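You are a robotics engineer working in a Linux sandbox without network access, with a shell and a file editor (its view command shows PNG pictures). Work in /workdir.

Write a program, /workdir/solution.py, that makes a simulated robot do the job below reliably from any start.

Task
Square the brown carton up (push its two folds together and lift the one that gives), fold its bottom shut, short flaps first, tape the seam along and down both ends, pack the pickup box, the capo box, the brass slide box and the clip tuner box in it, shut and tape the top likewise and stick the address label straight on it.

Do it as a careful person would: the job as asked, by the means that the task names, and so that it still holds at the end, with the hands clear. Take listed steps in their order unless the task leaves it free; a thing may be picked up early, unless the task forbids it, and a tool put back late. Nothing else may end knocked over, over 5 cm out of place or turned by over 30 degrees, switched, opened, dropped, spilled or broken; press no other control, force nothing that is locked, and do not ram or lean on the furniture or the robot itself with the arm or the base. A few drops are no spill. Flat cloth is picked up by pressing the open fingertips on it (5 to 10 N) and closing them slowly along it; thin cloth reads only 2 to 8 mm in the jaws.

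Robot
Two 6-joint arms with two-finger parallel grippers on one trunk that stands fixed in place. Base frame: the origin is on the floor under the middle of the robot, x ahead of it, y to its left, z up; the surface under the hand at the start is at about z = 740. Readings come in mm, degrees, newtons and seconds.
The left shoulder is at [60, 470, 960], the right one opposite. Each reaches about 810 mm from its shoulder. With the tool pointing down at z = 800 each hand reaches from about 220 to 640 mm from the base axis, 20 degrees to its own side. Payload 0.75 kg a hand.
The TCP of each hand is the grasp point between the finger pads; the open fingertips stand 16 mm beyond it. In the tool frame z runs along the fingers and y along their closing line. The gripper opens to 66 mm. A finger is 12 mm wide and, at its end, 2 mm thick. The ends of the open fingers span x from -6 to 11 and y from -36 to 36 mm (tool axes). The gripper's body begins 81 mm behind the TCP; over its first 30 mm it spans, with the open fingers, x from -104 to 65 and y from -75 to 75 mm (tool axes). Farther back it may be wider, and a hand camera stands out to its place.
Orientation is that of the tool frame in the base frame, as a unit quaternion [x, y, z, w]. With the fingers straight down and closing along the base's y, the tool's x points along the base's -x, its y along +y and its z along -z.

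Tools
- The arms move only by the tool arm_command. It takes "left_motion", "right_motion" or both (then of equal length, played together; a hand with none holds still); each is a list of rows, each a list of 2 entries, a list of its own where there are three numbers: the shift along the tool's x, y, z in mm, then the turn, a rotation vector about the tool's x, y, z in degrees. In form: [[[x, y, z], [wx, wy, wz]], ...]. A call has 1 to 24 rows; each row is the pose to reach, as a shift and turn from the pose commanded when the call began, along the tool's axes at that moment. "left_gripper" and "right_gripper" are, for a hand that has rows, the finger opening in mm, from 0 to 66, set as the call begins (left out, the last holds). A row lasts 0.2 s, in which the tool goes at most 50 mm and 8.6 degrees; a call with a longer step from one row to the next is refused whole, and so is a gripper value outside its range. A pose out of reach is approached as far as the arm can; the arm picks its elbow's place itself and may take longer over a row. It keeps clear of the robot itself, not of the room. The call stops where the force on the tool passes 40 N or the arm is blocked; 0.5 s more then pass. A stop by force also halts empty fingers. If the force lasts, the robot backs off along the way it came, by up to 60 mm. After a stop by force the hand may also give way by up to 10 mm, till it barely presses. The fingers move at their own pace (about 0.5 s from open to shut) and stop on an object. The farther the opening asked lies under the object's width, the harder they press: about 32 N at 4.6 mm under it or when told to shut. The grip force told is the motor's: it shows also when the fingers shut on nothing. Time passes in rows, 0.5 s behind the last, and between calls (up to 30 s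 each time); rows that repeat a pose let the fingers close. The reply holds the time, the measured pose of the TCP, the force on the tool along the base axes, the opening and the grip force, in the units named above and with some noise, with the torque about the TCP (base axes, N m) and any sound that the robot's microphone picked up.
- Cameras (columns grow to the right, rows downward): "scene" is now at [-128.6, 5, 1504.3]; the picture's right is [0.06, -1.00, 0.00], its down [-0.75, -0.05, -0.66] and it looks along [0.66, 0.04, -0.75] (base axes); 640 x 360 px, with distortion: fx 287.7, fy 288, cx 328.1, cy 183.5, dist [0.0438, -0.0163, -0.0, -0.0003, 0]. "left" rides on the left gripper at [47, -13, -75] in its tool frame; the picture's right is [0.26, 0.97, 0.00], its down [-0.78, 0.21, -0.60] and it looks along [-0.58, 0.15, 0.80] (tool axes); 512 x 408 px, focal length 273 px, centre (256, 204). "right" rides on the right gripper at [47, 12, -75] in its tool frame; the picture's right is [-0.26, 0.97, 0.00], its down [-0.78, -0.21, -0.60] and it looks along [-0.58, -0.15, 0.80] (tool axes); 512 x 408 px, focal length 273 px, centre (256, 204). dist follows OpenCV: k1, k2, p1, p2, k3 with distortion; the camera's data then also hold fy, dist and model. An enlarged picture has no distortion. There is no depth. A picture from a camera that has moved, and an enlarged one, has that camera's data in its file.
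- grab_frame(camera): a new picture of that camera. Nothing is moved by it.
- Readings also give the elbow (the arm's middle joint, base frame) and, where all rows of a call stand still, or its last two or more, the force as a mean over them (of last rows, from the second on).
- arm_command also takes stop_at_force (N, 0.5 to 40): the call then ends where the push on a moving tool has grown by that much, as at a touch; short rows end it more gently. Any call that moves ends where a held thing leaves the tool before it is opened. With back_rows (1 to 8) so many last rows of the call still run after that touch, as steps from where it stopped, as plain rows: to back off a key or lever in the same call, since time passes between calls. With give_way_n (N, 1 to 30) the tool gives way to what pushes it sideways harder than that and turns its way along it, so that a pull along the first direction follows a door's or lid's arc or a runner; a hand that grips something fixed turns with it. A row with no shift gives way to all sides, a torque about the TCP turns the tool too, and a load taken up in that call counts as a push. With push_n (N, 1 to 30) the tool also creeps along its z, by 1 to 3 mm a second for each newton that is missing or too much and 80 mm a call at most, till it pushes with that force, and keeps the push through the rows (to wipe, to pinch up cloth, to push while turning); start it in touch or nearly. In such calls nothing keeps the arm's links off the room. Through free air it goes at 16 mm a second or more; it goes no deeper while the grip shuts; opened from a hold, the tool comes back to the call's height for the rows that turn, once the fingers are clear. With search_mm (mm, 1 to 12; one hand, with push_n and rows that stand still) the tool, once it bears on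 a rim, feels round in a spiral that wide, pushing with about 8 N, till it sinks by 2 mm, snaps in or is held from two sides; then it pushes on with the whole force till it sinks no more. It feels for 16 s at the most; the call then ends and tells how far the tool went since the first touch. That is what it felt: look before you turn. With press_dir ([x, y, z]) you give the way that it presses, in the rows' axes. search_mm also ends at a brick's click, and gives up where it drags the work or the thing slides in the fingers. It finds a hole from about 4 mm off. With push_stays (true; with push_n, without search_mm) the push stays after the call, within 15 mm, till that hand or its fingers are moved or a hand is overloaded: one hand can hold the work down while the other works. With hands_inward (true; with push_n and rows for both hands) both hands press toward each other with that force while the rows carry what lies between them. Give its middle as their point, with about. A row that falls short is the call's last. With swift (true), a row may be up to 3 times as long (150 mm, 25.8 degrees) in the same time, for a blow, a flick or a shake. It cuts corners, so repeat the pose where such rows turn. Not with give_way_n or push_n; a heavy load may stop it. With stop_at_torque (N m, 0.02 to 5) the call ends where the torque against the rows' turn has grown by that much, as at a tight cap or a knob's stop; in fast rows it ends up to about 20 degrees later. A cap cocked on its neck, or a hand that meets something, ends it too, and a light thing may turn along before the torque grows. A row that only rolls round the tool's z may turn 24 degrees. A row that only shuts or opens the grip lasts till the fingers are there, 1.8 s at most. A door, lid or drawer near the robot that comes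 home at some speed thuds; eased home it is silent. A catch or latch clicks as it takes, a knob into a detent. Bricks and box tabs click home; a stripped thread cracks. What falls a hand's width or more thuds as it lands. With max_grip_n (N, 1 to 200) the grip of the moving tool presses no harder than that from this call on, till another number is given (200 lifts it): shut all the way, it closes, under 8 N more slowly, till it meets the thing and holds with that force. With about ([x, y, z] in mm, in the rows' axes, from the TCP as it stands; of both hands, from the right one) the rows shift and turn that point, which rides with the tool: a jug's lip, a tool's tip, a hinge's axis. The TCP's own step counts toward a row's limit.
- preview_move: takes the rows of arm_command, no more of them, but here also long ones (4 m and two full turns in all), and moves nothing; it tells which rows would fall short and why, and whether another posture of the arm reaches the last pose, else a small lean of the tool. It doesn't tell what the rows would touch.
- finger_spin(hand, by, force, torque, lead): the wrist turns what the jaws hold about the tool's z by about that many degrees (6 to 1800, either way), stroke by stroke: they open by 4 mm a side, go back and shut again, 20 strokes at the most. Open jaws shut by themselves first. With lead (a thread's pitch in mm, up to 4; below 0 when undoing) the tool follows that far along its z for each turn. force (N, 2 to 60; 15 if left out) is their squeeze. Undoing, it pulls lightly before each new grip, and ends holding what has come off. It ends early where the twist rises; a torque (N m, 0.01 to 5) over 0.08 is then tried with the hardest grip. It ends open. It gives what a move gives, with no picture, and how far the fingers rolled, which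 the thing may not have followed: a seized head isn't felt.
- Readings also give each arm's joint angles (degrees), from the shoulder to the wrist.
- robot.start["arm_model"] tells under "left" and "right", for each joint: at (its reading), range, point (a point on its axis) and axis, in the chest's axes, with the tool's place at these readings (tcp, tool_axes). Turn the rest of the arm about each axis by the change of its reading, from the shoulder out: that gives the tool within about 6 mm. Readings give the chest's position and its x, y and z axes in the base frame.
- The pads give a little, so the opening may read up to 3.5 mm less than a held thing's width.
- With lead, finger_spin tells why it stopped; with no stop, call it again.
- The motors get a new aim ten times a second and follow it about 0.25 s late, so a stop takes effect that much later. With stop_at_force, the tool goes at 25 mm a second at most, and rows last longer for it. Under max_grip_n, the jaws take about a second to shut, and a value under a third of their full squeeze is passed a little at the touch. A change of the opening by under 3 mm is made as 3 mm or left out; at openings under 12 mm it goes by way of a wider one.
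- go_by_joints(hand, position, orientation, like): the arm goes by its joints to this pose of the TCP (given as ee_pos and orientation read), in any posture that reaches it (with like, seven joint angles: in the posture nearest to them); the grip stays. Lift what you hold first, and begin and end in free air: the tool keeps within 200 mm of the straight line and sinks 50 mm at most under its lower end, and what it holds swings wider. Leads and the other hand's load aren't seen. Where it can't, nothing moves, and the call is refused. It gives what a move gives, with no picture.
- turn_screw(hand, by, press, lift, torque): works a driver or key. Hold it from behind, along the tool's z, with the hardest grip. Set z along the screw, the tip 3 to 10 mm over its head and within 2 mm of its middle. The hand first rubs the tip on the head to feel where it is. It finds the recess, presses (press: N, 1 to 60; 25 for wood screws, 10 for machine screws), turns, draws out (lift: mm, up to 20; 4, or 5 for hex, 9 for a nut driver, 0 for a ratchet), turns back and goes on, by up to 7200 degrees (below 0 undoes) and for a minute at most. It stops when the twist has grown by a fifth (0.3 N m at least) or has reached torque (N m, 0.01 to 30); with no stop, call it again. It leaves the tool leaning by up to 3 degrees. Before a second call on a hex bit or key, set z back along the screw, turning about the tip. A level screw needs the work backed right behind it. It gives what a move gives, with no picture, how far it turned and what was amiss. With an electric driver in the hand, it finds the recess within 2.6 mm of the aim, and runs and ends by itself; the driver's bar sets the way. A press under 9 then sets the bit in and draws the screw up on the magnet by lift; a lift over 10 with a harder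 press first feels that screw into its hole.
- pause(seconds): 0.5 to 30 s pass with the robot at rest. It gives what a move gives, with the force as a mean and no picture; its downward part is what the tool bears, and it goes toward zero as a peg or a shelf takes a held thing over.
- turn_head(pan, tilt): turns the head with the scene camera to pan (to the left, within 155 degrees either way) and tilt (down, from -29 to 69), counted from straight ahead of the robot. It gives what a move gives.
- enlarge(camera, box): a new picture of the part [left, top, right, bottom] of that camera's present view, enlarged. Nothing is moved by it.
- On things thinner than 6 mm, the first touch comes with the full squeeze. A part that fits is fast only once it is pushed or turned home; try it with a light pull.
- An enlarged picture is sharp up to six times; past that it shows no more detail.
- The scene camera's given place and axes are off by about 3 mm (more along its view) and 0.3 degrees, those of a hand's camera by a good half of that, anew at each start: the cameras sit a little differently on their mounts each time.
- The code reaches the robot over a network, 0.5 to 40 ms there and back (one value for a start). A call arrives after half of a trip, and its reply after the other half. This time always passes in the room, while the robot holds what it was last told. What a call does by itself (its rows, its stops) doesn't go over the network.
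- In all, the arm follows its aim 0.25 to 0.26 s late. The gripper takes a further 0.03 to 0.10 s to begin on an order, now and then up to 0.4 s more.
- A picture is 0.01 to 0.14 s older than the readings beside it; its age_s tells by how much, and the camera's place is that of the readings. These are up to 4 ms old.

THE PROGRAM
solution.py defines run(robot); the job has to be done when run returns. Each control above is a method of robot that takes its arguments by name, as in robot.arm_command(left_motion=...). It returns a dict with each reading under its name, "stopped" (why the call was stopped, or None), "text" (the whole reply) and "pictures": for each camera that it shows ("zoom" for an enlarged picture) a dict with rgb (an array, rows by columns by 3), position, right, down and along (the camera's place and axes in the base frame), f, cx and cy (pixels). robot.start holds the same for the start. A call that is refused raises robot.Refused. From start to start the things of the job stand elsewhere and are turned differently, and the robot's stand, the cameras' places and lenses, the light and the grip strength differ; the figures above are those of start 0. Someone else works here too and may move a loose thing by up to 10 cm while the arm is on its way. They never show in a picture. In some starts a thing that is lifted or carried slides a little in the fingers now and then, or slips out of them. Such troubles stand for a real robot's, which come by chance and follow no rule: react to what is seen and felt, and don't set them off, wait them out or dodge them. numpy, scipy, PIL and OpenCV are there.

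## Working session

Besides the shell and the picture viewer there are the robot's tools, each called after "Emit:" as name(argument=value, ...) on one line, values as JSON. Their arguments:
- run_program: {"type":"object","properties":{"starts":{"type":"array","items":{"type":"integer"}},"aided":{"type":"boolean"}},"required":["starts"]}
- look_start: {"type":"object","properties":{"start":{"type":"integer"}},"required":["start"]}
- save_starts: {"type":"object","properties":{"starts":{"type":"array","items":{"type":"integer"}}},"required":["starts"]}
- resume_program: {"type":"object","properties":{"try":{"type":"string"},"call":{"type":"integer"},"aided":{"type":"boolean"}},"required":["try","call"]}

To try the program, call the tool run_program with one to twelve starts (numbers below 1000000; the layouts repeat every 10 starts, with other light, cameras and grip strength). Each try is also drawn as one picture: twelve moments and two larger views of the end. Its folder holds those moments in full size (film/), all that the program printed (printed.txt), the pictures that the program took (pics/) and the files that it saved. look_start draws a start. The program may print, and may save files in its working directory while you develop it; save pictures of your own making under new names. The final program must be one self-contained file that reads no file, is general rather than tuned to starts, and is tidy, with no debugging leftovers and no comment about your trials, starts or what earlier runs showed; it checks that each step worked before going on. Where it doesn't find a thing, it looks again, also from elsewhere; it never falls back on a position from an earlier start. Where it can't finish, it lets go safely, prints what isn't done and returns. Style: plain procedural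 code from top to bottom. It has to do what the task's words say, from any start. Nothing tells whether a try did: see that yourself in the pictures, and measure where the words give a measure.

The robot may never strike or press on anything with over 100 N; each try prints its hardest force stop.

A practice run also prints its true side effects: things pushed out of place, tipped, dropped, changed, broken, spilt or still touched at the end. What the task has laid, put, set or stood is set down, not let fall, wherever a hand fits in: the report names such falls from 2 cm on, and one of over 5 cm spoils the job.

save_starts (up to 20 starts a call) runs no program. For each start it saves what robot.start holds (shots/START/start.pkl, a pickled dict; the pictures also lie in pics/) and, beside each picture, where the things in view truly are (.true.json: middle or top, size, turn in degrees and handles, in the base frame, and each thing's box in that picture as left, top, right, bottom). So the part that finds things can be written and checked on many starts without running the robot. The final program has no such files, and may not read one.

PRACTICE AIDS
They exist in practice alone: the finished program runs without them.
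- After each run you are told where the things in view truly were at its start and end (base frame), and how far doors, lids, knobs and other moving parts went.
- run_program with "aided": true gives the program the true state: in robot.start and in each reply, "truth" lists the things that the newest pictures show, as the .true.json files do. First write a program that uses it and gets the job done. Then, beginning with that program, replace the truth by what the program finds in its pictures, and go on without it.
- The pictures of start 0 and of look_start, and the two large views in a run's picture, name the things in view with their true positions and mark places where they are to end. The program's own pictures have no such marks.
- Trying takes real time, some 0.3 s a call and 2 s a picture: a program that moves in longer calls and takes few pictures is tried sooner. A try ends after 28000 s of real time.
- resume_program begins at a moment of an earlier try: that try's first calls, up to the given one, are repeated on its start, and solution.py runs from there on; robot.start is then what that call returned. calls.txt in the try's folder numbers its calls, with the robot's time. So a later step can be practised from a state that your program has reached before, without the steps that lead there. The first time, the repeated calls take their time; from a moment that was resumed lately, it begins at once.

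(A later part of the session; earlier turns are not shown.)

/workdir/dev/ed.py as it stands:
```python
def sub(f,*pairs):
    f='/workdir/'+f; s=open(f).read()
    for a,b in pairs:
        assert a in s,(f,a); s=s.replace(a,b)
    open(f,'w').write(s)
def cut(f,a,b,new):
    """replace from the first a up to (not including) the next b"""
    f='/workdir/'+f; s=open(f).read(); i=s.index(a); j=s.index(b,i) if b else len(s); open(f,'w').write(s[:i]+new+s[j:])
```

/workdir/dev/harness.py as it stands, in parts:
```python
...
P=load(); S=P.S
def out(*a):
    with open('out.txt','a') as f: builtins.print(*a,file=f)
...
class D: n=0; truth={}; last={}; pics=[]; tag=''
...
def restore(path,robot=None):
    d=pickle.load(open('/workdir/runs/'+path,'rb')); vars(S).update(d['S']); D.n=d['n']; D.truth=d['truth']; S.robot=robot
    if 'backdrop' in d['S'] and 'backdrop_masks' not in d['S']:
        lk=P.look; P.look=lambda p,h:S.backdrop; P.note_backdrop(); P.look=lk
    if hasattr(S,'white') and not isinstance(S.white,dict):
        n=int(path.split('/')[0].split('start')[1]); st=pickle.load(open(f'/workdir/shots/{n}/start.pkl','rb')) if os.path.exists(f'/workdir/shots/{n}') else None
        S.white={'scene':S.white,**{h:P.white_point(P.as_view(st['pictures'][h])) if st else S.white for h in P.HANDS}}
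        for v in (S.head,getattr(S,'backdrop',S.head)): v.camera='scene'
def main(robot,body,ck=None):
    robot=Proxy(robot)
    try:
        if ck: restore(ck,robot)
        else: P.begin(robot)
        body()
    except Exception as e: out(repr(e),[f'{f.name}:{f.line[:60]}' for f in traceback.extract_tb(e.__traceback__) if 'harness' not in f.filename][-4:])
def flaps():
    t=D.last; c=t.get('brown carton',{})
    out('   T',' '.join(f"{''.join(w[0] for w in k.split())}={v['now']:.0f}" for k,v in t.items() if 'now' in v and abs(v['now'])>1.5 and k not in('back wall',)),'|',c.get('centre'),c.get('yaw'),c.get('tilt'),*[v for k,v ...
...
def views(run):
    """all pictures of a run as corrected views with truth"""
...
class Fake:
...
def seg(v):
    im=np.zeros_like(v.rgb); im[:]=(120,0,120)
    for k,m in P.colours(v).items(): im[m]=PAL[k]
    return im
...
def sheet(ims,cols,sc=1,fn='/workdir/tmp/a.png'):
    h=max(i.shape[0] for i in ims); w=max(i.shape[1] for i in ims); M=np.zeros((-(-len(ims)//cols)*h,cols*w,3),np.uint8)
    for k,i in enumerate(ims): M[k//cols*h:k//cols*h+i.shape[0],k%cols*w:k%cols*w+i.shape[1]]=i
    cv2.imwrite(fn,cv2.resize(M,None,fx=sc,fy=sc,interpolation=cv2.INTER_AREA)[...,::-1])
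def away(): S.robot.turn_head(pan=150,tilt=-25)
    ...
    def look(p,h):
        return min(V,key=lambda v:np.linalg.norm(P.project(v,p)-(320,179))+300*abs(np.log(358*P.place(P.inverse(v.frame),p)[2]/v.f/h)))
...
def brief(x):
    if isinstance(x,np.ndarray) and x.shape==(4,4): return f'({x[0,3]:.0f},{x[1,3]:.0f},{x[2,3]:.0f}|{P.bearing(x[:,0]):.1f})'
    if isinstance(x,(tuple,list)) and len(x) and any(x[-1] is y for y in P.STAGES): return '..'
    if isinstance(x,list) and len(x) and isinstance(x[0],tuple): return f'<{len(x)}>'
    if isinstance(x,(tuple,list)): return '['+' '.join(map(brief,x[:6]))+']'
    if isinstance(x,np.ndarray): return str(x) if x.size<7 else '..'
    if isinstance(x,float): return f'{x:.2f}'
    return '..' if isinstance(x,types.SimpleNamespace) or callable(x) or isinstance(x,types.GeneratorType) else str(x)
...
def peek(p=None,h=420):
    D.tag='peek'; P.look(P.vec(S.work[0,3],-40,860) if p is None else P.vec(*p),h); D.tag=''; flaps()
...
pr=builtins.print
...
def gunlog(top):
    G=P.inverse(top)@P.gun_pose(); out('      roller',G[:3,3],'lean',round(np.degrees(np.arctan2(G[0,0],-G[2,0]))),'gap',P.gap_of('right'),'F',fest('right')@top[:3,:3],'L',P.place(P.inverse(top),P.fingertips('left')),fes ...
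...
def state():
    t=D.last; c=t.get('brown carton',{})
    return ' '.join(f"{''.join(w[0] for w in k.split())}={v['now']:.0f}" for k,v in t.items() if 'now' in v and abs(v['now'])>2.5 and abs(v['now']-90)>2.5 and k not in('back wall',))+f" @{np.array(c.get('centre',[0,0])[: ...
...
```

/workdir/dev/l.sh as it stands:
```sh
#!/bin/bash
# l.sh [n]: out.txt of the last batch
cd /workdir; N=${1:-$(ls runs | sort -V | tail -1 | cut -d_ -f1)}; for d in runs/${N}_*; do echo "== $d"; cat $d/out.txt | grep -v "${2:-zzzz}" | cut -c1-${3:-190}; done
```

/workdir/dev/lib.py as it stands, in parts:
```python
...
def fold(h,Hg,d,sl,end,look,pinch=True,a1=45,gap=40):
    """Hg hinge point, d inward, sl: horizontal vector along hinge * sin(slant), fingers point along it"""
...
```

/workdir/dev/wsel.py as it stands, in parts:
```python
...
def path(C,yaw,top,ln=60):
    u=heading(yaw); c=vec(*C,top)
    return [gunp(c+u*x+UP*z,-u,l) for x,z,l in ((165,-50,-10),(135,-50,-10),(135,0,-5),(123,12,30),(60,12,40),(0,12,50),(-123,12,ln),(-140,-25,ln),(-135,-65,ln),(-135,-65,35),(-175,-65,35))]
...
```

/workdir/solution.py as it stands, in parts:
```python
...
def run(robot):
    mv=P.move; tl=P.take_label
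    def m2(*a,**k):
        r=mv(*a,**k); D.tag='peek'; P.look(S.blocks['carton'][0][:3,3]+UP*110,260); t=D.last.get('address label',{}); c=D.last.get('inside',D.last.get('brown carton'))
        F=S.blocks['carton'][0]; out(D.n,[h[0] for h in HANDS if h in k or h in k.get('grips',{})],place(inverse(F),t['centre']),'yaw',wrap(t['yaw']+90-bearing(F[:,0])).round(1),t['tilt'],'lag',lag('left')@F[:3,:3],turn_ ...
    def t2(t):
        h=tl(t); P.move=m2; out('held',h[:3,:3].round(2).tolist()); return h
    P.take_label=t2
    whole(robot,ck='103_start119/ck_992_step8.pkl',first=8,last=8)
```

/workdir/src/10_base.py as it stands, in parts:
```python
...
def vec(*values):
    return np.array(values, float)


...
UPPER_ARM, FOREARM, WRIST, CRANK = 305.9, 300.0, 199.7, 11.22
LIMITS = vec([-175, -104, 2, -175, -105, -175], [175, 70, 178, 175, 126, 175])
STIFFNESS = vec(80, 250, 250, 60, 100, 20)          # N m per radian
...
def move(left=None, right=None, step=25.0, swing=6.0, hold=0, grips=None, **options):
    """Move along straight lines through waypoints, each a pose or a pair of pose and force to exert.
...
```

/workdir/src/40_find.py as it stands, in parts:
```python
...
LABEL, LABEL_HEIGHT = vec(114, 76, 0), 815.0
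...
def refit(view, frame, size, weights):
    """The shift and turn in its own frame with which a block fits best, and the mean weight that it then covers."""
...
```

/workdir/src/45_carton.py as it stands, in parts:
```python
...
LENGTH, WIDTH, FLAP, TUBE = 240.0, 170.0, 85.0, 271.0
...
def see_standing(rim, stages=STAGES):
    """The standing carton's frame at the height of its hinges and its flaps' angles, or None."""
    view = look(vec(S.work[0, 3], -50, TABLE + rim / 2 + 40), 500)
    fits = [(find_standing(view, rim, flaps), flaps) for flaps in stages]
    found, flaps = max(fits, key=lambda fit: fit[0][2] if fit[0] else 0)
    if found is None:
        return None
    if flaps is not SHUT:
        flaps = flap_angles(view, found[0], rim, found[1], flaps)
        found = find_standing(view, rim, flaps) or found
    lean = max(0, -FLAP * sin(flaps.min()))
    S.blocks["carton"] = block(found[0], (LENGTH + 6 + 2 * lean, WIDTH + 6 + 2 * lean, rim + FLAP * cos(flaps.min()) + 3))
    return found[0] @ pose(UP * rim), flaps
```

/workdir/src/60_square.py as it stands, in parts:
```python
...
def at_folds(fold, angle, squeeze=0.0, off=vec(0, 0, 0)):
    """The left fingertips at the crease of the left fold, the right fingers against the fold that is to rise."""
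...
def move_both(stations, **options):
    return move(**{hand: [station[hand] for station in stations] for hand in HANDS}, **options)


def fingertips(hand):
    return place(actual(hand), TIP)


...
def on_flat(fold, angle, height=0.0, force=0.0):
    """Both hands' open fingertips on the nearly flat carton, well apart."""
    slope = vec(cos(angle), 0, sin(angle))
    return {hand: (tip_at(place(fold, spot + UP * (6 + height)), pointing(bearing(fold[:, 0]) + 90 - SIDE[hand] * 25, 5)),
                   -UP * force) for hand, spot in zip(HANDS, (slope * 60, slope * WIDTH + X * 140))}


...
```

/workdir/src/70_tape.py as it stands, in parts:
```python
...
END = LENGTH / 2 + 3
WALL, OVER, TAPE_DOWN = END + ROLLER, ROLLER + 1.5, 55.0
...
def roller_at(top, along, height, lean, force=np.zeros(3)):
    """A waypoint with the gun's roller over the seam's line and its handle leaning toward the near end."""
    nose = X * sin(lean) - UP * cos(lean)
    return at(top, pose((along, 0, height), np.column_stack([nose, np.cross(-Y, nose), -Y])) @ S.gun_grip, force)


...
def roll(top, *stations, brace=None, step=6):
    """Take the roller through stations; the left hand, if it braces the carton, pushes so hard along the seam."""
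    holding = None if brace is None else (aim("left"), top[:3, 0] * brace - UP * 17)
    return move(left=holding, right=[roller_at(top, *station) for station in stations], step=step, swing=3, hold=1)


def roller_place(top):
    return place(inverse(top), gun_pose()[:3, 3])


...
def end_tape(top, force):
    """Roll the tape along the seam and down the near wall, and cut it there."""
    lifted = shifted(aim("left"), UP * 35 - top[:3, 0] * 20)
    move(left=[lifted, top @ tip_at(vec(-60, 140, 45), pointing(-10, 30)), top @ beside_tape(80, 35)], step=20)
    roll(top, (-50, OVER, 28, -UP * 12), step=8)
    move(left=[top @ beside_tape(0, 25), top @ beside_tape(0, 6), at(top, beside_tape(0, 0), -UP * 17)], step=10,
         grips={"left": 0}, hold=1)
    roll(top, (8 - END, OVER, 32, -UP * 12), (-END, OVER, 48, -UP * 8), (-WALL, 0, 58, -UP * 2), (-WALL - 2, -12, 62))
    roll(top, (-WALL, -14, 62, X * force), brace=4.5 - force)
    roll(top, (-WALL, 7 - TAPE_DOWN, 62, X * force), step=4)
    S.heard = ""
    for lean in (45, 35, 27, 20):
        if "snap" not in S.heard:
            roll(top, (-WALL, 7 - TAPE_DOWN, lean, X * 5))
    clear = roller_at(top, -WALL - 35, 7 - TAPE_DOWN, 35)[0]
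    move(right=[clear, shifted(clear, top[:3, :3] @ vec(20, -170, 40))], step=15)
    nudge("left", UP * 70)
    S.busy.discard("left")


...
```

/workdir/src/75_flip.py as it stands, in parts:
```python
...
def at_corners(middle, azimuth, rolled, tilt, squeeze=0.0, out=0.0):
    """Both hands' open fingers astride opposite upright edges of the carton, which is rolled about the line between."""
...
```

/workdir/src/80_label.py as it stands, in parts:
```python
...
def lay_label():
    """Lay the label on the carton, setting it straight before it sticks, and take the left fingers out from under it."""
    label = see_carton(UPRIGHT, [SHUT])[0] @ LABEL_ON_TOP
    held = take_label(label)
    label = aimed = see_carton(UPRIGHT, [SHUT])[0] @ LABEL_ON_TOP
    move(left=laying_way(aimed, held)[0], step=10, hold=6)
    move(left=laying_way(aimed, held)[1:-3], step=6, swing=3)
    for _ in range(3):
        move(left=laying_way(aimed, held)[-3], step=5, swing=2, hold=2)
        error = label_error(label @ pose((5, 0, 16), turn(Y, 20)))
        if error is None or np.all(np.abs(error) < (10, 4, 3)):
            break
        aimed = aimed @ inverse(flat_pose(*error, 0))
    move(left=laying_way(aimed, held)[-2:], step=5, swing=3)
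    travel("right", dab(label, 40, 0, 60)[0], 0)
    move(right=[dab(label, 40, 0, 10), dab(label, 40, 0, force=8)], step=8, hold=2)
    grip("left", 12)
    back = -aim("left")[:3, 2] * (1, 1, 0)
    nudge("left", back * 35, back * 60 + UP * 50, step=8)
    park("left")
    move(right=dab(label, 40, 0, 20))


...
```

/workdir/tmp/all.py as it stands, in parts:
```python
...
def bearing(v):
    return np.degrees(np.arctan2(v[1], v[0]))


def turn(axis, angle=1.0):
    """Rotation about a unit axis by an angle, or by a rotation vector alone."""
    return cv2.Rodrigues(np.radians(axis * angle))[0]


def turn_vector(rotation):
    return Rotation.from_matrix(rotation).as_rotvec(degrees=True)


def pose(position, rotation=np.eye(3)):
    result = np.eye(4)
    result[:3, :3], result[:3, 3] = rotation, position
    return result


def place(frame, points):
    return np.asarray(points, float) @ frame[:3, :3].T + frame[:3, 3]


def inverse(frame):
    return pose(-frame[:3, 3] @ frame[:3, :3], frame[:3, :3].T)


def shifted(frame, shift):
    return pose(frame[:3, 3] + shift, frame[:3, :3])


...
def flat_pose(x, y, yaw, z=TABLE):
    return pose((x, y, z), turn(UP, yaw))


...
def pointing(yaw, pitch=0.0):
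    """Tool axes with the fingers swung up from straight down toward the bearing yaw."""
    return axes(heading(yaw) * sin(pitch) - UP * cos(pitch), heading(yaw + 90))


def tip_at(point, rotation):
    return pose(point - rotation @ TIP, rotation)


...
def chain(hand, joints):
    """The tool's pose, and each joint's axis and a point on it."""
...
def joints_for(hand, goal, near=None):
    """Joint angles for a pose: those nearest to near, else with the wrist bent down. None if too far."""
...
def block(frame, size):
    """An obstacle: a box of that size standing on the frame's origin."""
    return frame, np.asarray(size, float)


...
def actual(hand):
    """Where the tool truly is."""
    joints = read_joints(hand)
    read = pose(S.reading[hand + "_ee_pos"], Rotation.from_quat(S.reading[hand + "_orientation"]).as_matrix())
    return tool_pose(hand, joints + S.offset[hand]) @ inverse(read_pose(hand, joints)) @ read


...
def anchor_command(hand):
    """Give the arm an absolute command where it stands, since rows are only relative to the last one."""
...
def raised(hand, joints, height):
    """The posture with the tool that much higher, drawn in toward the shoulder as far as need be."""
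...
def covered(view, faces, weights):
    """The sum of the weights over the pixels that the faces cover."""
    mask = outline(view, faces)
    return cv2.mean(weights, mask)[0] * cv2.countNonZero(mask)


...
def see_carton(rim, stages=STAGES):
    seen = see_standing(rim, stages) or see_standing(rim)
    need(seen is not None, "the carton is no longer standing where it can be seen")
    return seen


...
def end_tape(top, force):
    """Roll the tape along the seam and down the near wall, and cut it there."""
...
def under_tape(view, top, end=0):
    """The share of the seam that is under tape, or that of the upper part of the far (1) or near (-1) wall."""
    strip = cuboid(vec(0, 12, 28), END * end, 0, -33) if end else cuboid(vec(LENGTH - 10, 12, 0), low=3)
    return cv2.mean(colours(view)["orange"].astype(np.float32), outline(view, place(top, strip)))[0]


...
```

```bash
cd /workdir; python3 - <<'E'
import sys; sys.path.insert(0,'dev')
from ed import *
sub('src/80_label.py',('pose((5, 0, 16), turn(Y, 20))','pose((5, 0, 10), turn(Y, 15))'),('(10, 4, 3)','(14, 7, 4)'))
from harness import *
from prog import *
restore('103_start119/ck_287_end_tape.pkl')
V=[v for v in views('103_start119') if 266<=v.n<=392]
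for v in V:
    D.last=v.truth; pr(v.n,v.kind,state(),[ (k,x.get('centre'),x.get('size')) for k,x in v.truth.items() if 'tape' in k and 'gun' not in k])
V={v.n:v for v in V}
E
```

```text
267 zoom  @[ 339 -134] -38.0 []
270 zoom  @[ 339 -134] -38.0 []
274 zoom  @[ 339 -134] -38.0 []
278 zoom  @[ 339 -134] -38.0 []
280 zoom  @[ 339 -134] -38.0 []
285 zoom  @[ 336 -131] -38.0 []
313 zoom  @[ 336 -132] -38.0 []
314 zoom  @[ 336 -132] -38.0 []
315 zoom  @[ 336 -132] -38.0 []
316 zoom  @[ 336 -132] -38.0 []
318 left  @[ 336 -132] -38.0 []
321 left  @[ 336 -132] -38.0 []
324 right  @[ 336 -132] -38.0 []
327 zoom  @[ 336 -132] -38.0 []
328 zoom  @[ 336 -132] -38.0 []
331 zoom  @[ 336 -132] -38.0 []
338 zoom  @[ 336 -131] -38.0 []
341 zoom  @[ 336 -131] -38.0 []
345 zoom  @[ 336 -131] -38.0 []
349 zoom  @[ 336 -131] -38.0 []
351 zoom  @[ 336 -131] -38.0 []
356 zoom  @[ 326 -121] -38.0 []
385 zoom  @[ 342 -135] -35.0 []
386 zoom  @[ 342 -135] -35.0 []
387 zoom  @[ 342 -135] -35.0 []
388 zoom  @[ 342 -135] -35.0 []
390 left  @[ 342 -135] -35.0 []
```

```bash
cd /workdir; python3 - <<'E'
import sys; sys.path.insert(0,'dev')
from harness import *
from prog import *
restore('103_start119/ck_326_is_taped.pkl')
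V={v.n:v for v in views('103_start119') if 266<=v.n<=492}
P.look=lambda p,h:V[327]; top,ang=see_carton(BOTTOM_UP); pr(brief(top),ang, under_tape(V[328],top),under_tape(V[328],top,-1))
sheet([V[285].rgb,V[327].rgb,V[328].rgb,seg(V[328]),V[356].rgb,V[386].rgb],2,.9)
E
```

```text
(387,-61,927|-37.7) [90. 90. 90. 90.] 1.0 0.0
```

View /workdir/tmp/a.png

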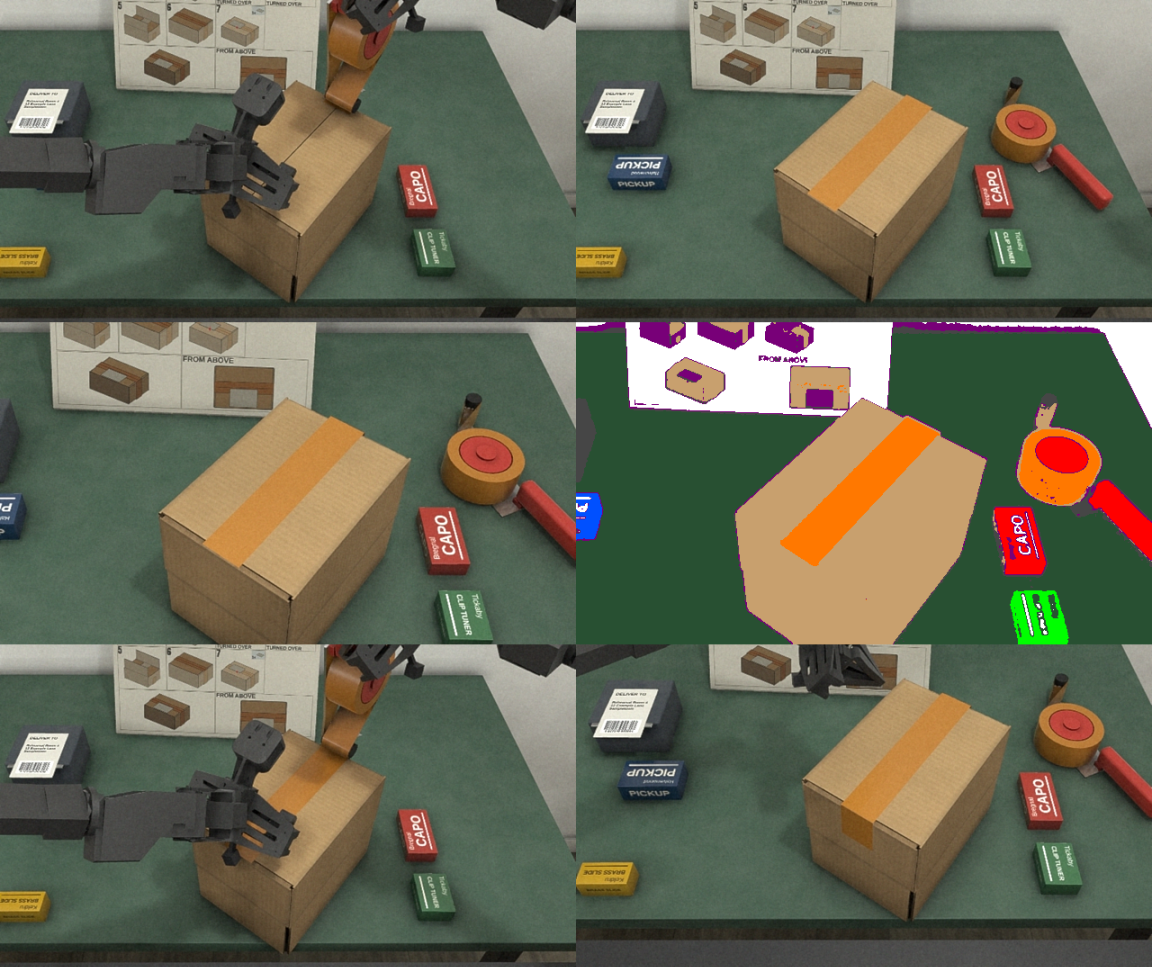

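```bash
cd /workdir; cat > solution.py <<'E'
import sys; sys.path.insert(0,'/workdir/dev')
from harness import *
from prog import *
def run(robot):
    def body():
        top=S.blocks['carton'][0]@pose(UP*187); rl=P.roll
        def r2(top,*st,**k):
            for s in st:
                S.heard=S.heard if s[2]<50 and s[0]<-130 else ''
                r=rl(top,s,**k); out(D.n,s,k,S.heard); D.tag='peek'; P.look(place(top,(-END,0,0)),260); gunlog(top)
            return r
        P.roll=r2
        end_tape(top,7.5); peek(place(top,(-END,0,0)),260)
    main(robot,body,'103_start119/ck_287_end_tape.pkl'); away()
E
```

```text
(no output)
```

Emit:
resume_program(try="103_start119", call=287, aided=true)

```text
start 119: the program ran to its end; ended at 678 s after 28 calls; force stops 0; side effects: parcel gun is still touched; picture: runs/107_start119/film.png
truly, at the start (base frame, mm): pickup box middle [424.0, 334.0, 758.0], turned 10.0 degrees; brown carton inside top [382.0, 98.0, 828.0], turned -90.0 degrees; capo box middle [505.0, -227.0, 753.0], turned 5.0 degrees; brass slide box middle [317.0, 352.0, 757.0], turned 159.0 degrees; clip tuner box middle [310.0, -243.0, 755.0], turned -8.0 degrees; address label middle [582.0, 398.0, 815.0], turned -91.0 degrees; brown carton back bottom flap middle [331.0, -72.0, 752.0], turned to 0.0 degrees (shut 90.0, open 0.0); brown carton back wall middle [425.0, -73.0, 752.0], turned to 178.0 degrees (shut 90.0, open 0.0); brown carton left bottom flap middle [337.0, 133.0, 749.0], turned to 0.0 degrees (shut 90.0, open 0.0); brown carton left wall middle [427.0, 132.0, 749.0], turned to 2.0 degrees (shut 90.0, open 0.0); brown carton front bottom flap middle [333.0, 98.0, 742.0], turned to 0.0 degrees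 (shut 90.0, open 0.0); brown carton left top flap middle [517.0, 132.0, 749.0], turned to 0.0 degrees (shut 90.0, open 0.0); brown carton back top flap middle [519.0, -74.0, 752.0], turned to 0.0 degrees (shut 90.0, open 0.0); brown carton front top flap middle [520.0, 96.0, 742.0], turned to 0.0 degrees (shut 90.0, open 0.0); label feeder middle [608.0, 398.0, 777.0], turned -91.0 degrees
truly, at the end (base frame, mm): brown carton middle [336.0, -131.0, 876.0], turned -38.0 degrees; pickup box middle [481.0, 342.0, 758.0], turned 90.0 degrees; brown carton inside top [389.0, -63.0, 921.0], turned -38.0 degrees; capo box middle [444.0, -282.0, 753.0], turned -1.0 degrees; brass slide box middle [302.0, 362.0, 757.0], turned 90.0 degrees; clip tuner box middle [320.0, -281.0, 755.0], turned 179.0 degrees; address label middle [582.0, 398.0, 815.0], turned -91.0 degrees; red tape gun middle [139.0, -91.0, 1059.0], turned -38.0 degrees; brown carton back bottom flap middle [416.0, -29.0, 927.0], turned to 90.3 degrees (shut 90.0, open 0.0); brown carton right bottom flap middle [451.0, -111.0, 923.0], turned to 90.0 degrees (shut 90.0, open 0.0); brown carton front bottom flap middle [362.0, -97.0, 927.0], turned to 90.2 degrees (shut 90.0, open 0.0); brown carton back wall middle [443.0, 5.0, 876.0], turned to 90.2 degrees (shut 90.0, open 0.0); brown carton left bottom flap middle [327.0, -15.0, 923.0], turned to 90.0 degrees (shut 90.0, open 0.0); brown carton right wall middle [485.0, -138.0, 876.0], turned to 89.8 degrees (shut 90.0, open 0.0); brown carton left wall middle [293.0, 12.0, 876.0], turned to 89.8 degrees (shut 90.0, open 0.0); brown carton front top flap middle [336.0, -131.0, 783.0], turned to 0.6 degrees (shut 90.0, open 0.0)
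truly, parts that move: brown carton back bottom flap turns from 90 (shut) to 0 (open) degrees: 0 at the start, -1.5 to 90.3 on the way, 90.3 at the end; brown carton back wall turns from 90 (shut) to 0 (open) degrees: 178 at the start, 45 to 178 on the way, 90.2 at the end; brown carton left bottom flap turns from 90 (shut) to 0 (open) degrees: 0 at the start, 0 to 116.5 on the way, 90 at the end; brown carton left wall turns from 90 (shut) to 0 (open) degrees: 2 at the start, 2 to 135 on the way, 89.8 at the end; brown carton front bottom flap turns from 90 (shut) to 0 (open) degrees: 0 at the start, 0 to 90.3 on the way, 90.2 at the end; brown carton left top flap turns from 90 (shut) to 0 (open) degrees: 0 at the start, 0 to 0 on the way, -0 at the end; brown carton back top flap turns from 90 (shut) to 0 (open) degrees: 0 at the start, -1.2 to 4.2 on the way, 1.2 at the end; brown carton front top flap turns from 90 (shut) to 0 (open) degrees: 0 at the start, -2.3 to 2.9 on the way, 0.6 at the end
```

```bash
cd /workdir; dev/l.sh "" zzzz 330; python3 - <<'E'
import sys; sys.path.insert(0,'dev')
from harness import *
import glob
r=sorted(glob.glob('runs/107_*'))[0][5:]
V=[v for v in views(r) if v.tag=='peek']
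pr([v.n for v in V]); sheet([v.rgb[:,120:520] for v in V][1:13],4,.75)
E
```

```text
== runs/107_start119
289 (-50, 13.5, 28, array([ -0.,  -0., -12.])) {'step': 8} rip, rip, rip
      roller [-43.6   2.   17.3] lean 28 gap 21.9 F [ -1.5   0.5 -12.9] L [ 35.1 136.5  42.7] [ 4.6 -0.7 -2.9] [336.0, -131.0, 876.0]
292 (-115.0, 13.5, 32, array([ -0.,  -0., -12.])) {} rip, rip
      roller [-107.9    1.4   14.8] lean 32 gap 22.0 F [ -1.8   0.4 -11.7] L [35.2 54.   8.4] [  3.2  -1.3 -19.8] [336.0, -131.0, 876.0]
294 (-123.0, 13.5, 48, array([-0., -0., -8.])) {} rip
      roller [-121.2    0.1   10. ] lean 48 gap 22.0 F [-0.9 -2.2 -4.8] L [35.1 53.9  8.4] [  4.   -1.5 -20.2] [336.0, -131.0, 876.0]
296 (-135.0, 0, 58, array([-0., -0., -2.])) {} 
      roller [-130.6    3.5    7.8] lean 59 gap 22.0 F [-0.7 -0.8 -3.2] L [35.  53.8  8.4] [  4.   -1.5 -20.2] [336.0, -131.0, 876.0]
298 (-137.0, -12, 62) {} 
      roller [-131.9    5.     6.7] lean 64 gap 22.0 F [-0.6 -0.2 -4.7] L [34.9 53.8  8.4] [  4.   -1.5 -20.2] [336.0, -131.0, 876.0]
300 (-135.0, -14, 62, array([7.5, 0. , 0. ])) {'brace': -3.0} 
      roller [-90.5   6.    6.8] lean 66 gap 22.0 F [ 0.7 -0.5 -2.9] L [32.2 48.7  8.5] [ -2.2   0.2 -19.5] [336.0, -131.0, 876.0]
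302 (-135.0, -48.0, 62, array([7.5, 0. , 0. ])) {'step': 4} rip
      roller [-89.7  15.   -8.6] lean 67 gap 23.8 F [  0.8   0.6 -12.3] L [31.8 48.4  8.4] [ -2.5   0.3 -19.9] [336.0, -131.0, 876.0]
304 (-135.0, -48.0, 45, array([5., 0., 0.])) {} 
      roller [-93.4  17.1  -4.3] lean 50 gap 24.5 F [  0.2  -1.6 -15.8] L [31.7 48.5  8.6] [ -2.3   0.2 -19.7] [335.0, -132.0, 876.0]
306 (-135.0, -48.0, 35, array([5., 0., 0.])) {} rip
      roller [-94.7  18.5   0.2] lean 40 gap 24.9 F [  0.8   1.2 -20.1] L [31.5 48.4  8.7] [ -2.3   0.2 -19.7] [335.0, -132.0, 876.0]
308 (-135.0, -48.0, 27, array([5., 0., 0.])) {} rip
      roller [-95.6  20.6   4.2] lean 32 gap 25.3 F [  1.8  -0.4 -22.2] L [31.4 48.3  8.7] [ -2.5   0.3 -19.9] [336.0, -131.0, 876.0]
310 (-135.0, -48.0, 20, array([5., 0., 0.])) {} rip
      roller [-94.5  24.3   8.8] lean 25 gap 25.3 F [  1.1   0.9 -26.4] L [31.3 48.2  8.4] [ -2.3   0.5 -19.7] [338.0, -128.0, 876.0]
   T bbf=90 rbf=90 fbf=90 lbf=90 rw=90 lw=90 | [336.0, -131.0, 876.0] -38.0 90
[290, 293, 295, 297, 299, 301, 303, 305, 307, 309, 311, 314]
```

View /workdir/tmp/a.png

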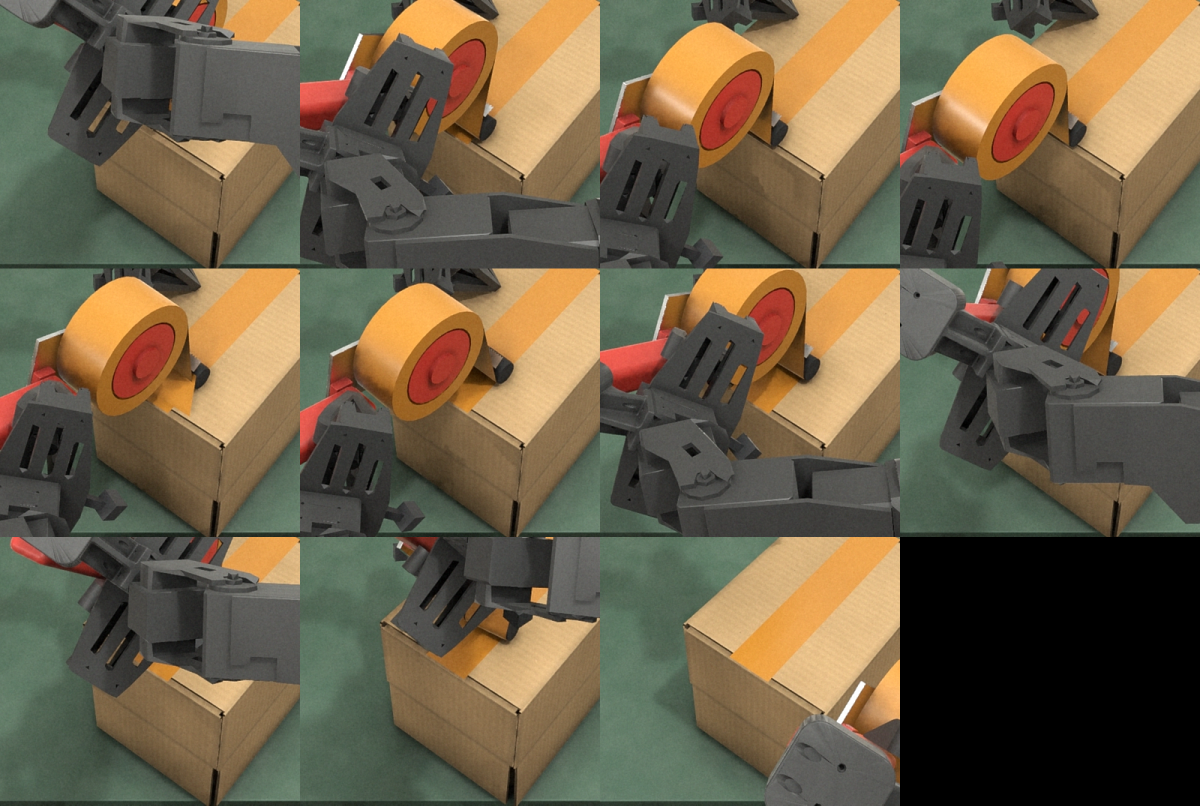

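```bash
cd /workdir; sed -n 358,380p runs/103_start119/calls.txt | tr '\n' ';'; python3 - <<'E'
import sys; sys.path.insert(0,'dev')
from ed import *
sub('src/70_tape.py',('''    roll(top, (8 - END, OVER, 32, -UP * 12), (-END, OVER, 48, -UP * 8), (-WALL, 0, 58, -UP * 2), (-WALL - 2, -12, 62))
''','''    roll(top, (8 - END, OVER, 32, -UP * 12), (-END, OVER, 48, -UP * 8), (-WALL, 0, 58, -UP * 2))
    for beyond in (4, 10, 16, 22):
        roll(top, (-WALL - beyond, -14, 62))
        if roller_place(top)[2] < -5:
            break
'''))
from harness import *
from prog import *
restore('103_start119/ck_358_end_tape.pkl')
top=S.blocks['carton'][0]@pose(UP*187); pr(brief(top))
clear = roller_at(top, -WALL - 35, 7 - TAPE_DOWN, 35)[0]; e=shifted(clear, top[:3, :3] @ vec(20, -170, 40))
for T in (clear,e):
    q=joints_for('right',T); pr(T[:3,3],q,chain('right',q)[2][2:4])
q=joints_for('right',e)
for h in (0,70,180): r=raised('right',q,h); pr(h,r,chain('right',r)[2][2:4].ravel())
E
```

```text
358 818.7 s arm_command;359 823.4 s arm_command;360 827.7 s arm_command;361 831.9 s arm_command;362 837.2 s arm_command;363 840.3 s arm_command;364 841.6 s arm_command;365 844.2 s arm_command;366 846.7 s arm_command;367 848.6 s arm_command;368 850.4 s arm_command;369 851.9 s arm_command;370 856.0 s arm_command;371 857.9 s arm_command;372 859.3 s arm_command;373 860.6 s arm_command;374 861.3 s go_by_joints;375 867.4 s arm_command;376 872.7 s arm_command;377 878.0 s arm_command;378 882.5 s arm_command;379 885.1 s arm_command;380 886.8 s arm_command;(374,-51,927|-36.7)
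[ 175.6   89.9 1042.3] [ 94.1  29.   67.7 -55.9  69.9  40.5] [[  45.9 -272.8 1193.4]
 [  24.8   24.4 1158.3]]
[  90.1  -58.3 1082.3] [109.2   2.5  98.7 -56.8  79.9  52.9] [[  36.2 -401.7 1257.2]
 [ -60.6 -123.7 1199.1]]
0 [109.2   2.5  98.7 -56.8  79.9  52.9] [  36.2 -401.7 1257.2  -60.6 -123.7 1199.1]
70 [109.2   1.4  86.5 -55.5  87.2  41.8] [  38.  -406.7 1258.5  -60.4 -123.5 1269.1]
180 [109.1   7.1  57.5 -56.8 100.3  22.4] [  28.6 -379.2 1250.4  -60.  -123.1 1379.1]
```

```bash
cd /workdir; cat > solution.py <<'E'
import sys; sys.path.insert(0,'/workdir/dev')
from harness import *
from prog import *
def run(robot):
    restore('103_start119/ck_358_end_tape.pkl',robot)
    top=S.blocks['carton'][0]@pose(UP*187)
    clear = roller_at(top, -WALL - 35, 7 - TAPE_DOWN, 35)[0]
    S.reading=robot.start; anchor_command('right')
    out(actual('right')[:3,3],clear[:3,3])
    for z in (0,60,120):
        for y in (0,-60,-120,-180,-240):
            s=''
            for x in range(-160,21,20):
                T=inverse(S.sent['right'])@shifted(clear,vec(x,y,z))
                r=robot.preview_move(right_motion=[[T[:3,3].tolist(),turn_vector(T[:3,:3]).tolist()]])['text']
                s+='B' if 'body' in r else 'x' if 'short' in r and 'short by' in r else '.'
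            out(z,y,s)
    out(r)
    away()
E
```

```text
(no output)
```

Emit:
resume_program(try="103_start119", call=371, aided=true)

```text
start 119: the program ran to its end; ended at 863 s after 152 calls; force stops 0; side effects: parcel gun is still touched; picture: runs/108_start119/film.png
truly, at the start (base frame, mm): pickup box middle [424.0, 334.0, 758.0], turned 10.0 degrees; brown carton inside top [382.0, 98.0, 828.0], turned -90.0 degrees; capo box middle [505.0, -227.0, 753.0], turned 5.0 degrees; brass slide box middle [317.0, 352.0, 757.0], turned 159.0 degrees; clip tuner box middle [310.0, -243.0, 755.0], turned -8.0 degrees; address label middle [582.0, 398.0, 815.0], turned -91.0 degrees; brown carton back bottom flap middle [331.0, -72.0, 752.0], turned to 0.0 degrees (shut 90.0, open 0.0); brown carton back wall middle [425.0, -73.0, 752.0], turned to 178.0 degrees (shut 90.0, open 0.0); brown carton left bottom flap middle [337.0, 133.0, 749.0], turned to 0.0 degrees (shut 90.0, open 0.0); brown carton left wall middle [427.0, 132.0, 749.0], turned to 2.0 degrees (shut 90.0, open 0.0); brown carton front bottom flap middle [333.0, 98.0, 742.0], turned to 0.0 degrees (shut 90.0, open 0.0); brown carton left top flap middle [517.0, 132.0, 749.0], turned to 0.0 degrees (shut 90.0, open 0.0); brown carton back top flap middle [519.0, -74.0, 752.0], turned to 0.0 degrees (shut 90.0, open 0.0); brown carton front top flap middle [520.0, 96.0, 742.0], turned to 0.0 degrees (shut 90.0, open 0.0); label feeder middle [608.0, 398.0, 777.0], turned -91.0 degrees
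truly, at the end (base frame, mm): pickup box middle [481.0, 342.0, 758.0], turned 90.0 degrees; brown carton inside top [390.0, -62.0, 921.0], turned -36.0 degrees; brass slide box middle [302.0, 362.0, 757.0], turned 90.0 degrees; address label middle [582.0, 398.0, 815.0], turned -91.0 degrees; red tape gun middle [126.0, -78.0, 1064.0], turned -36.0 degrees; brown carton back bottom flap middle [416.0, -27.0, 927.0], turned to 90.3 degrees (shut 90.0, open 0.0); brown carton front bottom flap middle [365.0, -97.0, 927.0], turned to 90.2 degrees (shut 90.0, open 0.0); brown carton left bottom flap middle [326.0, -16.0, 923.0], turned to 90.0 degrees (shut 90.0, open 0.0); brown carton right wall middle [489.0, -133.0, 876.0], turned to 89.8 degrees (shut 90.0, open 0.0); brown carton left wall middle [291.0, 9.0, 876.0], turned to 89.8 degrees (shut 90.0, open 0.0); carton leaflet middle [803.0, 80.0, 873.0], turned -93.0 degrees
truly, parts that move: brown carton back bottom flap turns from 90 (shut) to 0 (open) degrees: 0 at the start, 0 to 90.3 on the way, 90.3 at the end; brown carton back wall turns from 90 (shut) to 0 (open) degrees: 178 at the start, 178 to 178 on the way, 178 at the end; brown carton left bottom flap turns from 90 (shut) to 0 (open) degrees: 0 at the start, 0 to 90 on the way, 90 at the end; brown carton left wall turns from 90 (shut) to 0 (open) degrees: 2 at the start, 2 to 89.9 on the way, 89.8 at the end; brown carton front bottom flap turns from 90 (shut) to 0 (open) degrees: 0 at the start, 0 to 90.3 on the way, 90.2 at the end; brown carton left top flap turns from 90 (shut) to 0 (open) degrees: 0 at the start, 0 to 0 on the way, -0 at the end; brown carton back top flap turns from 90 (shut) to 0 (open) degrees: 0 at the start, 0 to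 0 on the way, 0 at the end; brown carton front top flap turns from 90 (shut) to 0 (open) degrees: 0 at the start, -2.5 to 1.6 on the way, 0.2 at the end
```

```bash
cd /workdir; dev/l.sh "" zzzz 330
```

```text
== runs/108_start119
[  90.5  -58.6 1082.7] [ 175.6   89.9 1042.3]
0 0 BB........
0 -60 BBB.......
0 -120 BBBB......
0 -180 BBBBB.....
0 -240 BBBBBB....
60 0 BB........
60 -60 BBB.......
60 -120 BBBB......
60 -180 BBBBB.....
60 -240 BBBBBB....
120 0 BB........
120 -60 BBB.......
120 -120 BBBB......
120 -180 BBBBB.....
120 -240 BBBBBB....
every row is in reach
```

```bash
cd /workdir; python3 - <<'E'
import sys; sys.path.insert(0,'dev')
from ed import *
sub('src/70_tape.py',('''    move(right=[clear, shifted(clear, top[:3, :3] @ vec(20, -170, 40))], step=15)''','''    move(right=[shifted(clear, top[:3, :3] @ shift) for shift in vec([0, 0, 0], [0, -70, 55], [70, -170, 65])], step=15)'''))
sub('src/10_base.py',('[175, 70, 178, 175, 126, 175]','[108, 70, 178, 175, 126, 175]'))
E
cat src/*.py | awk 'length>120{print FILENAME": "FNR": "length": "$0}'; cat dev/ed.py
```

```text
-: 796: 122:             frame = max((frame, frame @ flat_pose(0, 0, 180, 0)), key=lambda end: covered(view, place(end, feeder), body))
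-: 989: 122:     S.blocks["carton"] = block(found[0], (LENGTH + 6 + 2 * lean, WIDTH + 6 + 2 * lean, rim + FLAP * cos(flaps.min()) + 3))
-: 1169: 121:     right = tip_at(place(fold, vec(LENGTH + 3 + WIDTH * cos(angle) + 9 * over, 0, max(2, WIDTH * sin(angle) - 6)) + off),
-: 1224: 122:     return {hand: (tip_at(place(fold, spot + UP * (6 + height)), pointing(bearing(fold[:, 0]) + 90 - SIDE[hand] * 25, 5)),
-: 1235: 122:         move_both([on_flat(fold, angle, 10)] + [on_flat(fold, a, force=5) for a in (angle, angle / 2, 2)], step=8, hold=1)
-: 1244: 121:     move(**{hand: [tip_at(fingertips(hand) + UP * z - fold[:3, 0] * SIDE[hand] * 14, aim(hand)[:3, :3]) for z in (1, 90)]
-: 1268: 121:     if move_both([at_folds(fold, angle, off=X * 12)] + [at_folds(fold, angle, push) for push in (2, 6)], step=4, hold=1):
-: 1442: 122:     S.blocks["carton"] = block(flat_pose(*top[:2, 3], bearing(top[:, 0])), (LENGTH + 6, WIDTH + 6, top[2, 3] - TABLE + 5))
-: 1742: 123:     lift = [at_corners(start * (1 - t) + high * t + UP * 40 * sin(180 * t), azimuth * (1 - t) - 88 * t, 0, 35 - 20 * t, 10)
-: 1793: 123:         under = [item for item in packed if abs(place(inverse(frame), item[0][:3, 3])[0]) < (size[0] + item[1][0]) / 2 + 2]
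-: 1903: 121:     change, share = refit(view, frame, LABEL, masks["white"] * 1.0 - (masks["brown"] | masks["orange"] | masks["table"]))
-: 1913: 121:     """Lay the label on the carton, setting it straight before it sticks, and take the left fingers out from under it."""
def sub(f,*pairs):
    f='/workdir/'+f; s=open(f).read()
    for a,b in pairs:
        assert a in s,(f,a); s=s.replace(a,b)
    open(f,'w').write(s)
def cut(f,a,b,new):
    """replace from the first a up to (not including) the next b"""
    f='/workdir/'+f; s=open(f).read(); i=s.index(a); j=s.index(b,i) if b else len(s); open(f,'w').write(s[:i]+new+s[j:])
```

```bash
cd /workdir; python3 - <<'E'
import sys; sys.path.insert(0,'dev')
from ed import *
sub('src/40_find.py',('''            frame = max((frame, frame @ flat_pose(0, 0, 180, 0)), key=lambda end: covered(view, place(end, feeder), body))
''','''            ends = frame, frame @ flat_pose(0, 0, 180, 0)
            frame = max(ends, key=lambda end: covered(view, place(end, feeder), body))
'''))
sub('src/45_carton.py',('''    lean = max(0, -FLAP * sin(flaps.min()))
    S.blocks["carton"] = block(found[0], (LENGTH + 6 + 2 * lean, WIDTH + 6 + 2 * lean, rim + FLAP * cos(flaps.min()) + 3))
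''','''    wider = 6 + 2 * max(0, -FLAP * sin(flaps.min()))
    S.blocks["carton"] = block(found[0], (LENGTH + wider, WIDTH + wider, rim + FLAP * cos(flaps.min()) + 3))
'''))
sub('src/60_square.py',('''    right = tip_at(place(fold, vec(LENGTH + 3 + WIDTH * cos(angle) + 9 * over, 0, max(2, WIDTH * sin(angle) - 6)) + off),
                   pointing(yaw + 180, 12 - 27 * over))
''','''    rising = vec(LENGTH + 3 + WIDTH * cos(angle) + 9 * over, 0, max(2, WIDTH * sin(angle) - 6))
    right = tip_at(place(fold, rising + off), pointing(yaw + 180, 12 - 27 * over))
'''),('''    slope = vec(cos(angle), 0, sin(angle))
    return {hand: (tip_at(place(fold, spot + UP * (6 + height)), pointing(bearing(fold[:, 0]) + 90 - SIDE[hand] * 25, 5)),
                   -UP * force) for hand, spot in zip(HANDS, (slope * 60, slope * WIDTH + X * 140))}
''','''    slope, yaw = vec(cos(angle), 0, sin(angle)), bearing(fold[:, 0]) + 90
    return {hand: (tip_at(place(fold, spot + UP * (6 + height)), pointing(yaw - SIDE[hand] * 25, 5)), -UP * force)
            for hand, spot in zip(HANDS, (slope * 60, slope * WIDTH + X * 140))}
'''),('''        move_both([on_flat(fold, angle, 10)] + [on_flat(fold, a, force=5) for a in (angle, angle / 2, 2)], step=8, hold=1)
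''','''        pressed = [on_flat(fold, a, force=5) for a in (angle, angle / 2, 2)]
        move_both([on_flat(fold, angle, 10)] + pressed, step=8, hold=1)
'''),('''    move(**{hand: [tip_at(fingertips(hand) + UP * z - fold[:3, 0] * SIDE[hand] * 14, aim(hand)[:3, :3]) for z in (1, 90)]
            for hand in HANDS}, step=12)
''','''    move_both([{hand: tip_at(fingertips(hand) + UP * z - fold[:3, 0] * SIDE[hand] * 14, aim(hand)[:3, :3])
                for hand in HANDS} for z in (1, 90)], step=12)
'''),('''    if move_both([at_folds(fold, angle, off=X * 12)] + [at_folds(fold, angle, push) for push in (2, 6)], step=4, hold=1):
''','''    touch = [at_folds(fold, angle, off=X * 12), at_folds(fold, angle, 2), at_folds(fold, angle, 6)]
    if move_both(touch, step=4, hold=1):
'''))
sub('src/65_flaps.py',('''    S.blocks["carton"] = block(flat_pose(*top[:2, 3], bearing(top[:, 0])), (LENGTH + 6, WIDTH + 6, top[2, 3] - TABLE + 5))
''','''    rim = top[2, 3] - TABLE
    S.blocks["carton"] = block(shifted(top, -UP * rim), (LENGTH + 6, WIDTH + 6, rim + 5))
'''))
sub('src/75_flip.py',('''    lift = [at_corners(start * (1 - t) + high * t + UP * 40 * sin(180 * t), azimuth * (1 - t) - 88 * t, 0, 35 - 20 * t, 10)
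            for t in np.linspace(0, 1, 7)]
''','''    lift = [at_corners(start * (1 - t) + high * t + UP * 40 * sin(180 * t), azimuth * (1 - t) - 88 * t, 0,
                       35 - 20 * t, 10) for t in np.linspace(0, 1, 7)]
'''),('''        under = [item for item in packed if abs(place(inverse(frame), item[0][:3, 3])[0]) < (size[0] + item[1][0]) / 2 + 2]
''','''        under = [(spot, extent) for spot, extent in packed
                 if abs(place(inverse(frame), spot[:3, 3])[0]) < (size[0] + extent[0]) / 2 + 2]
'''))
sub('src/80_label.py',('''    change, share = refit(view, frame, LABEL, masks["white"] * 1.0 - (masks["brown"] | masks["orange"] | masks["table"]))
''','''    around = masks["brown"] | masks["orange"] | masks["table"]
    change, share = refit(view, frame, LABEL, masks["white"] * 1.0 - around)
'''),('Lay the label on the carton, setting it straight before it sticks, and take the left fingers out from under it.','Lay the label on the carton, set it straight before it sticks, and draw the left fingers out from under it.'))
E
cat src/*.py > solution.py; awk 'length>120{print FNR": "length}' solution.py; python3 -c "import solution"
```

```text
(no output)
```

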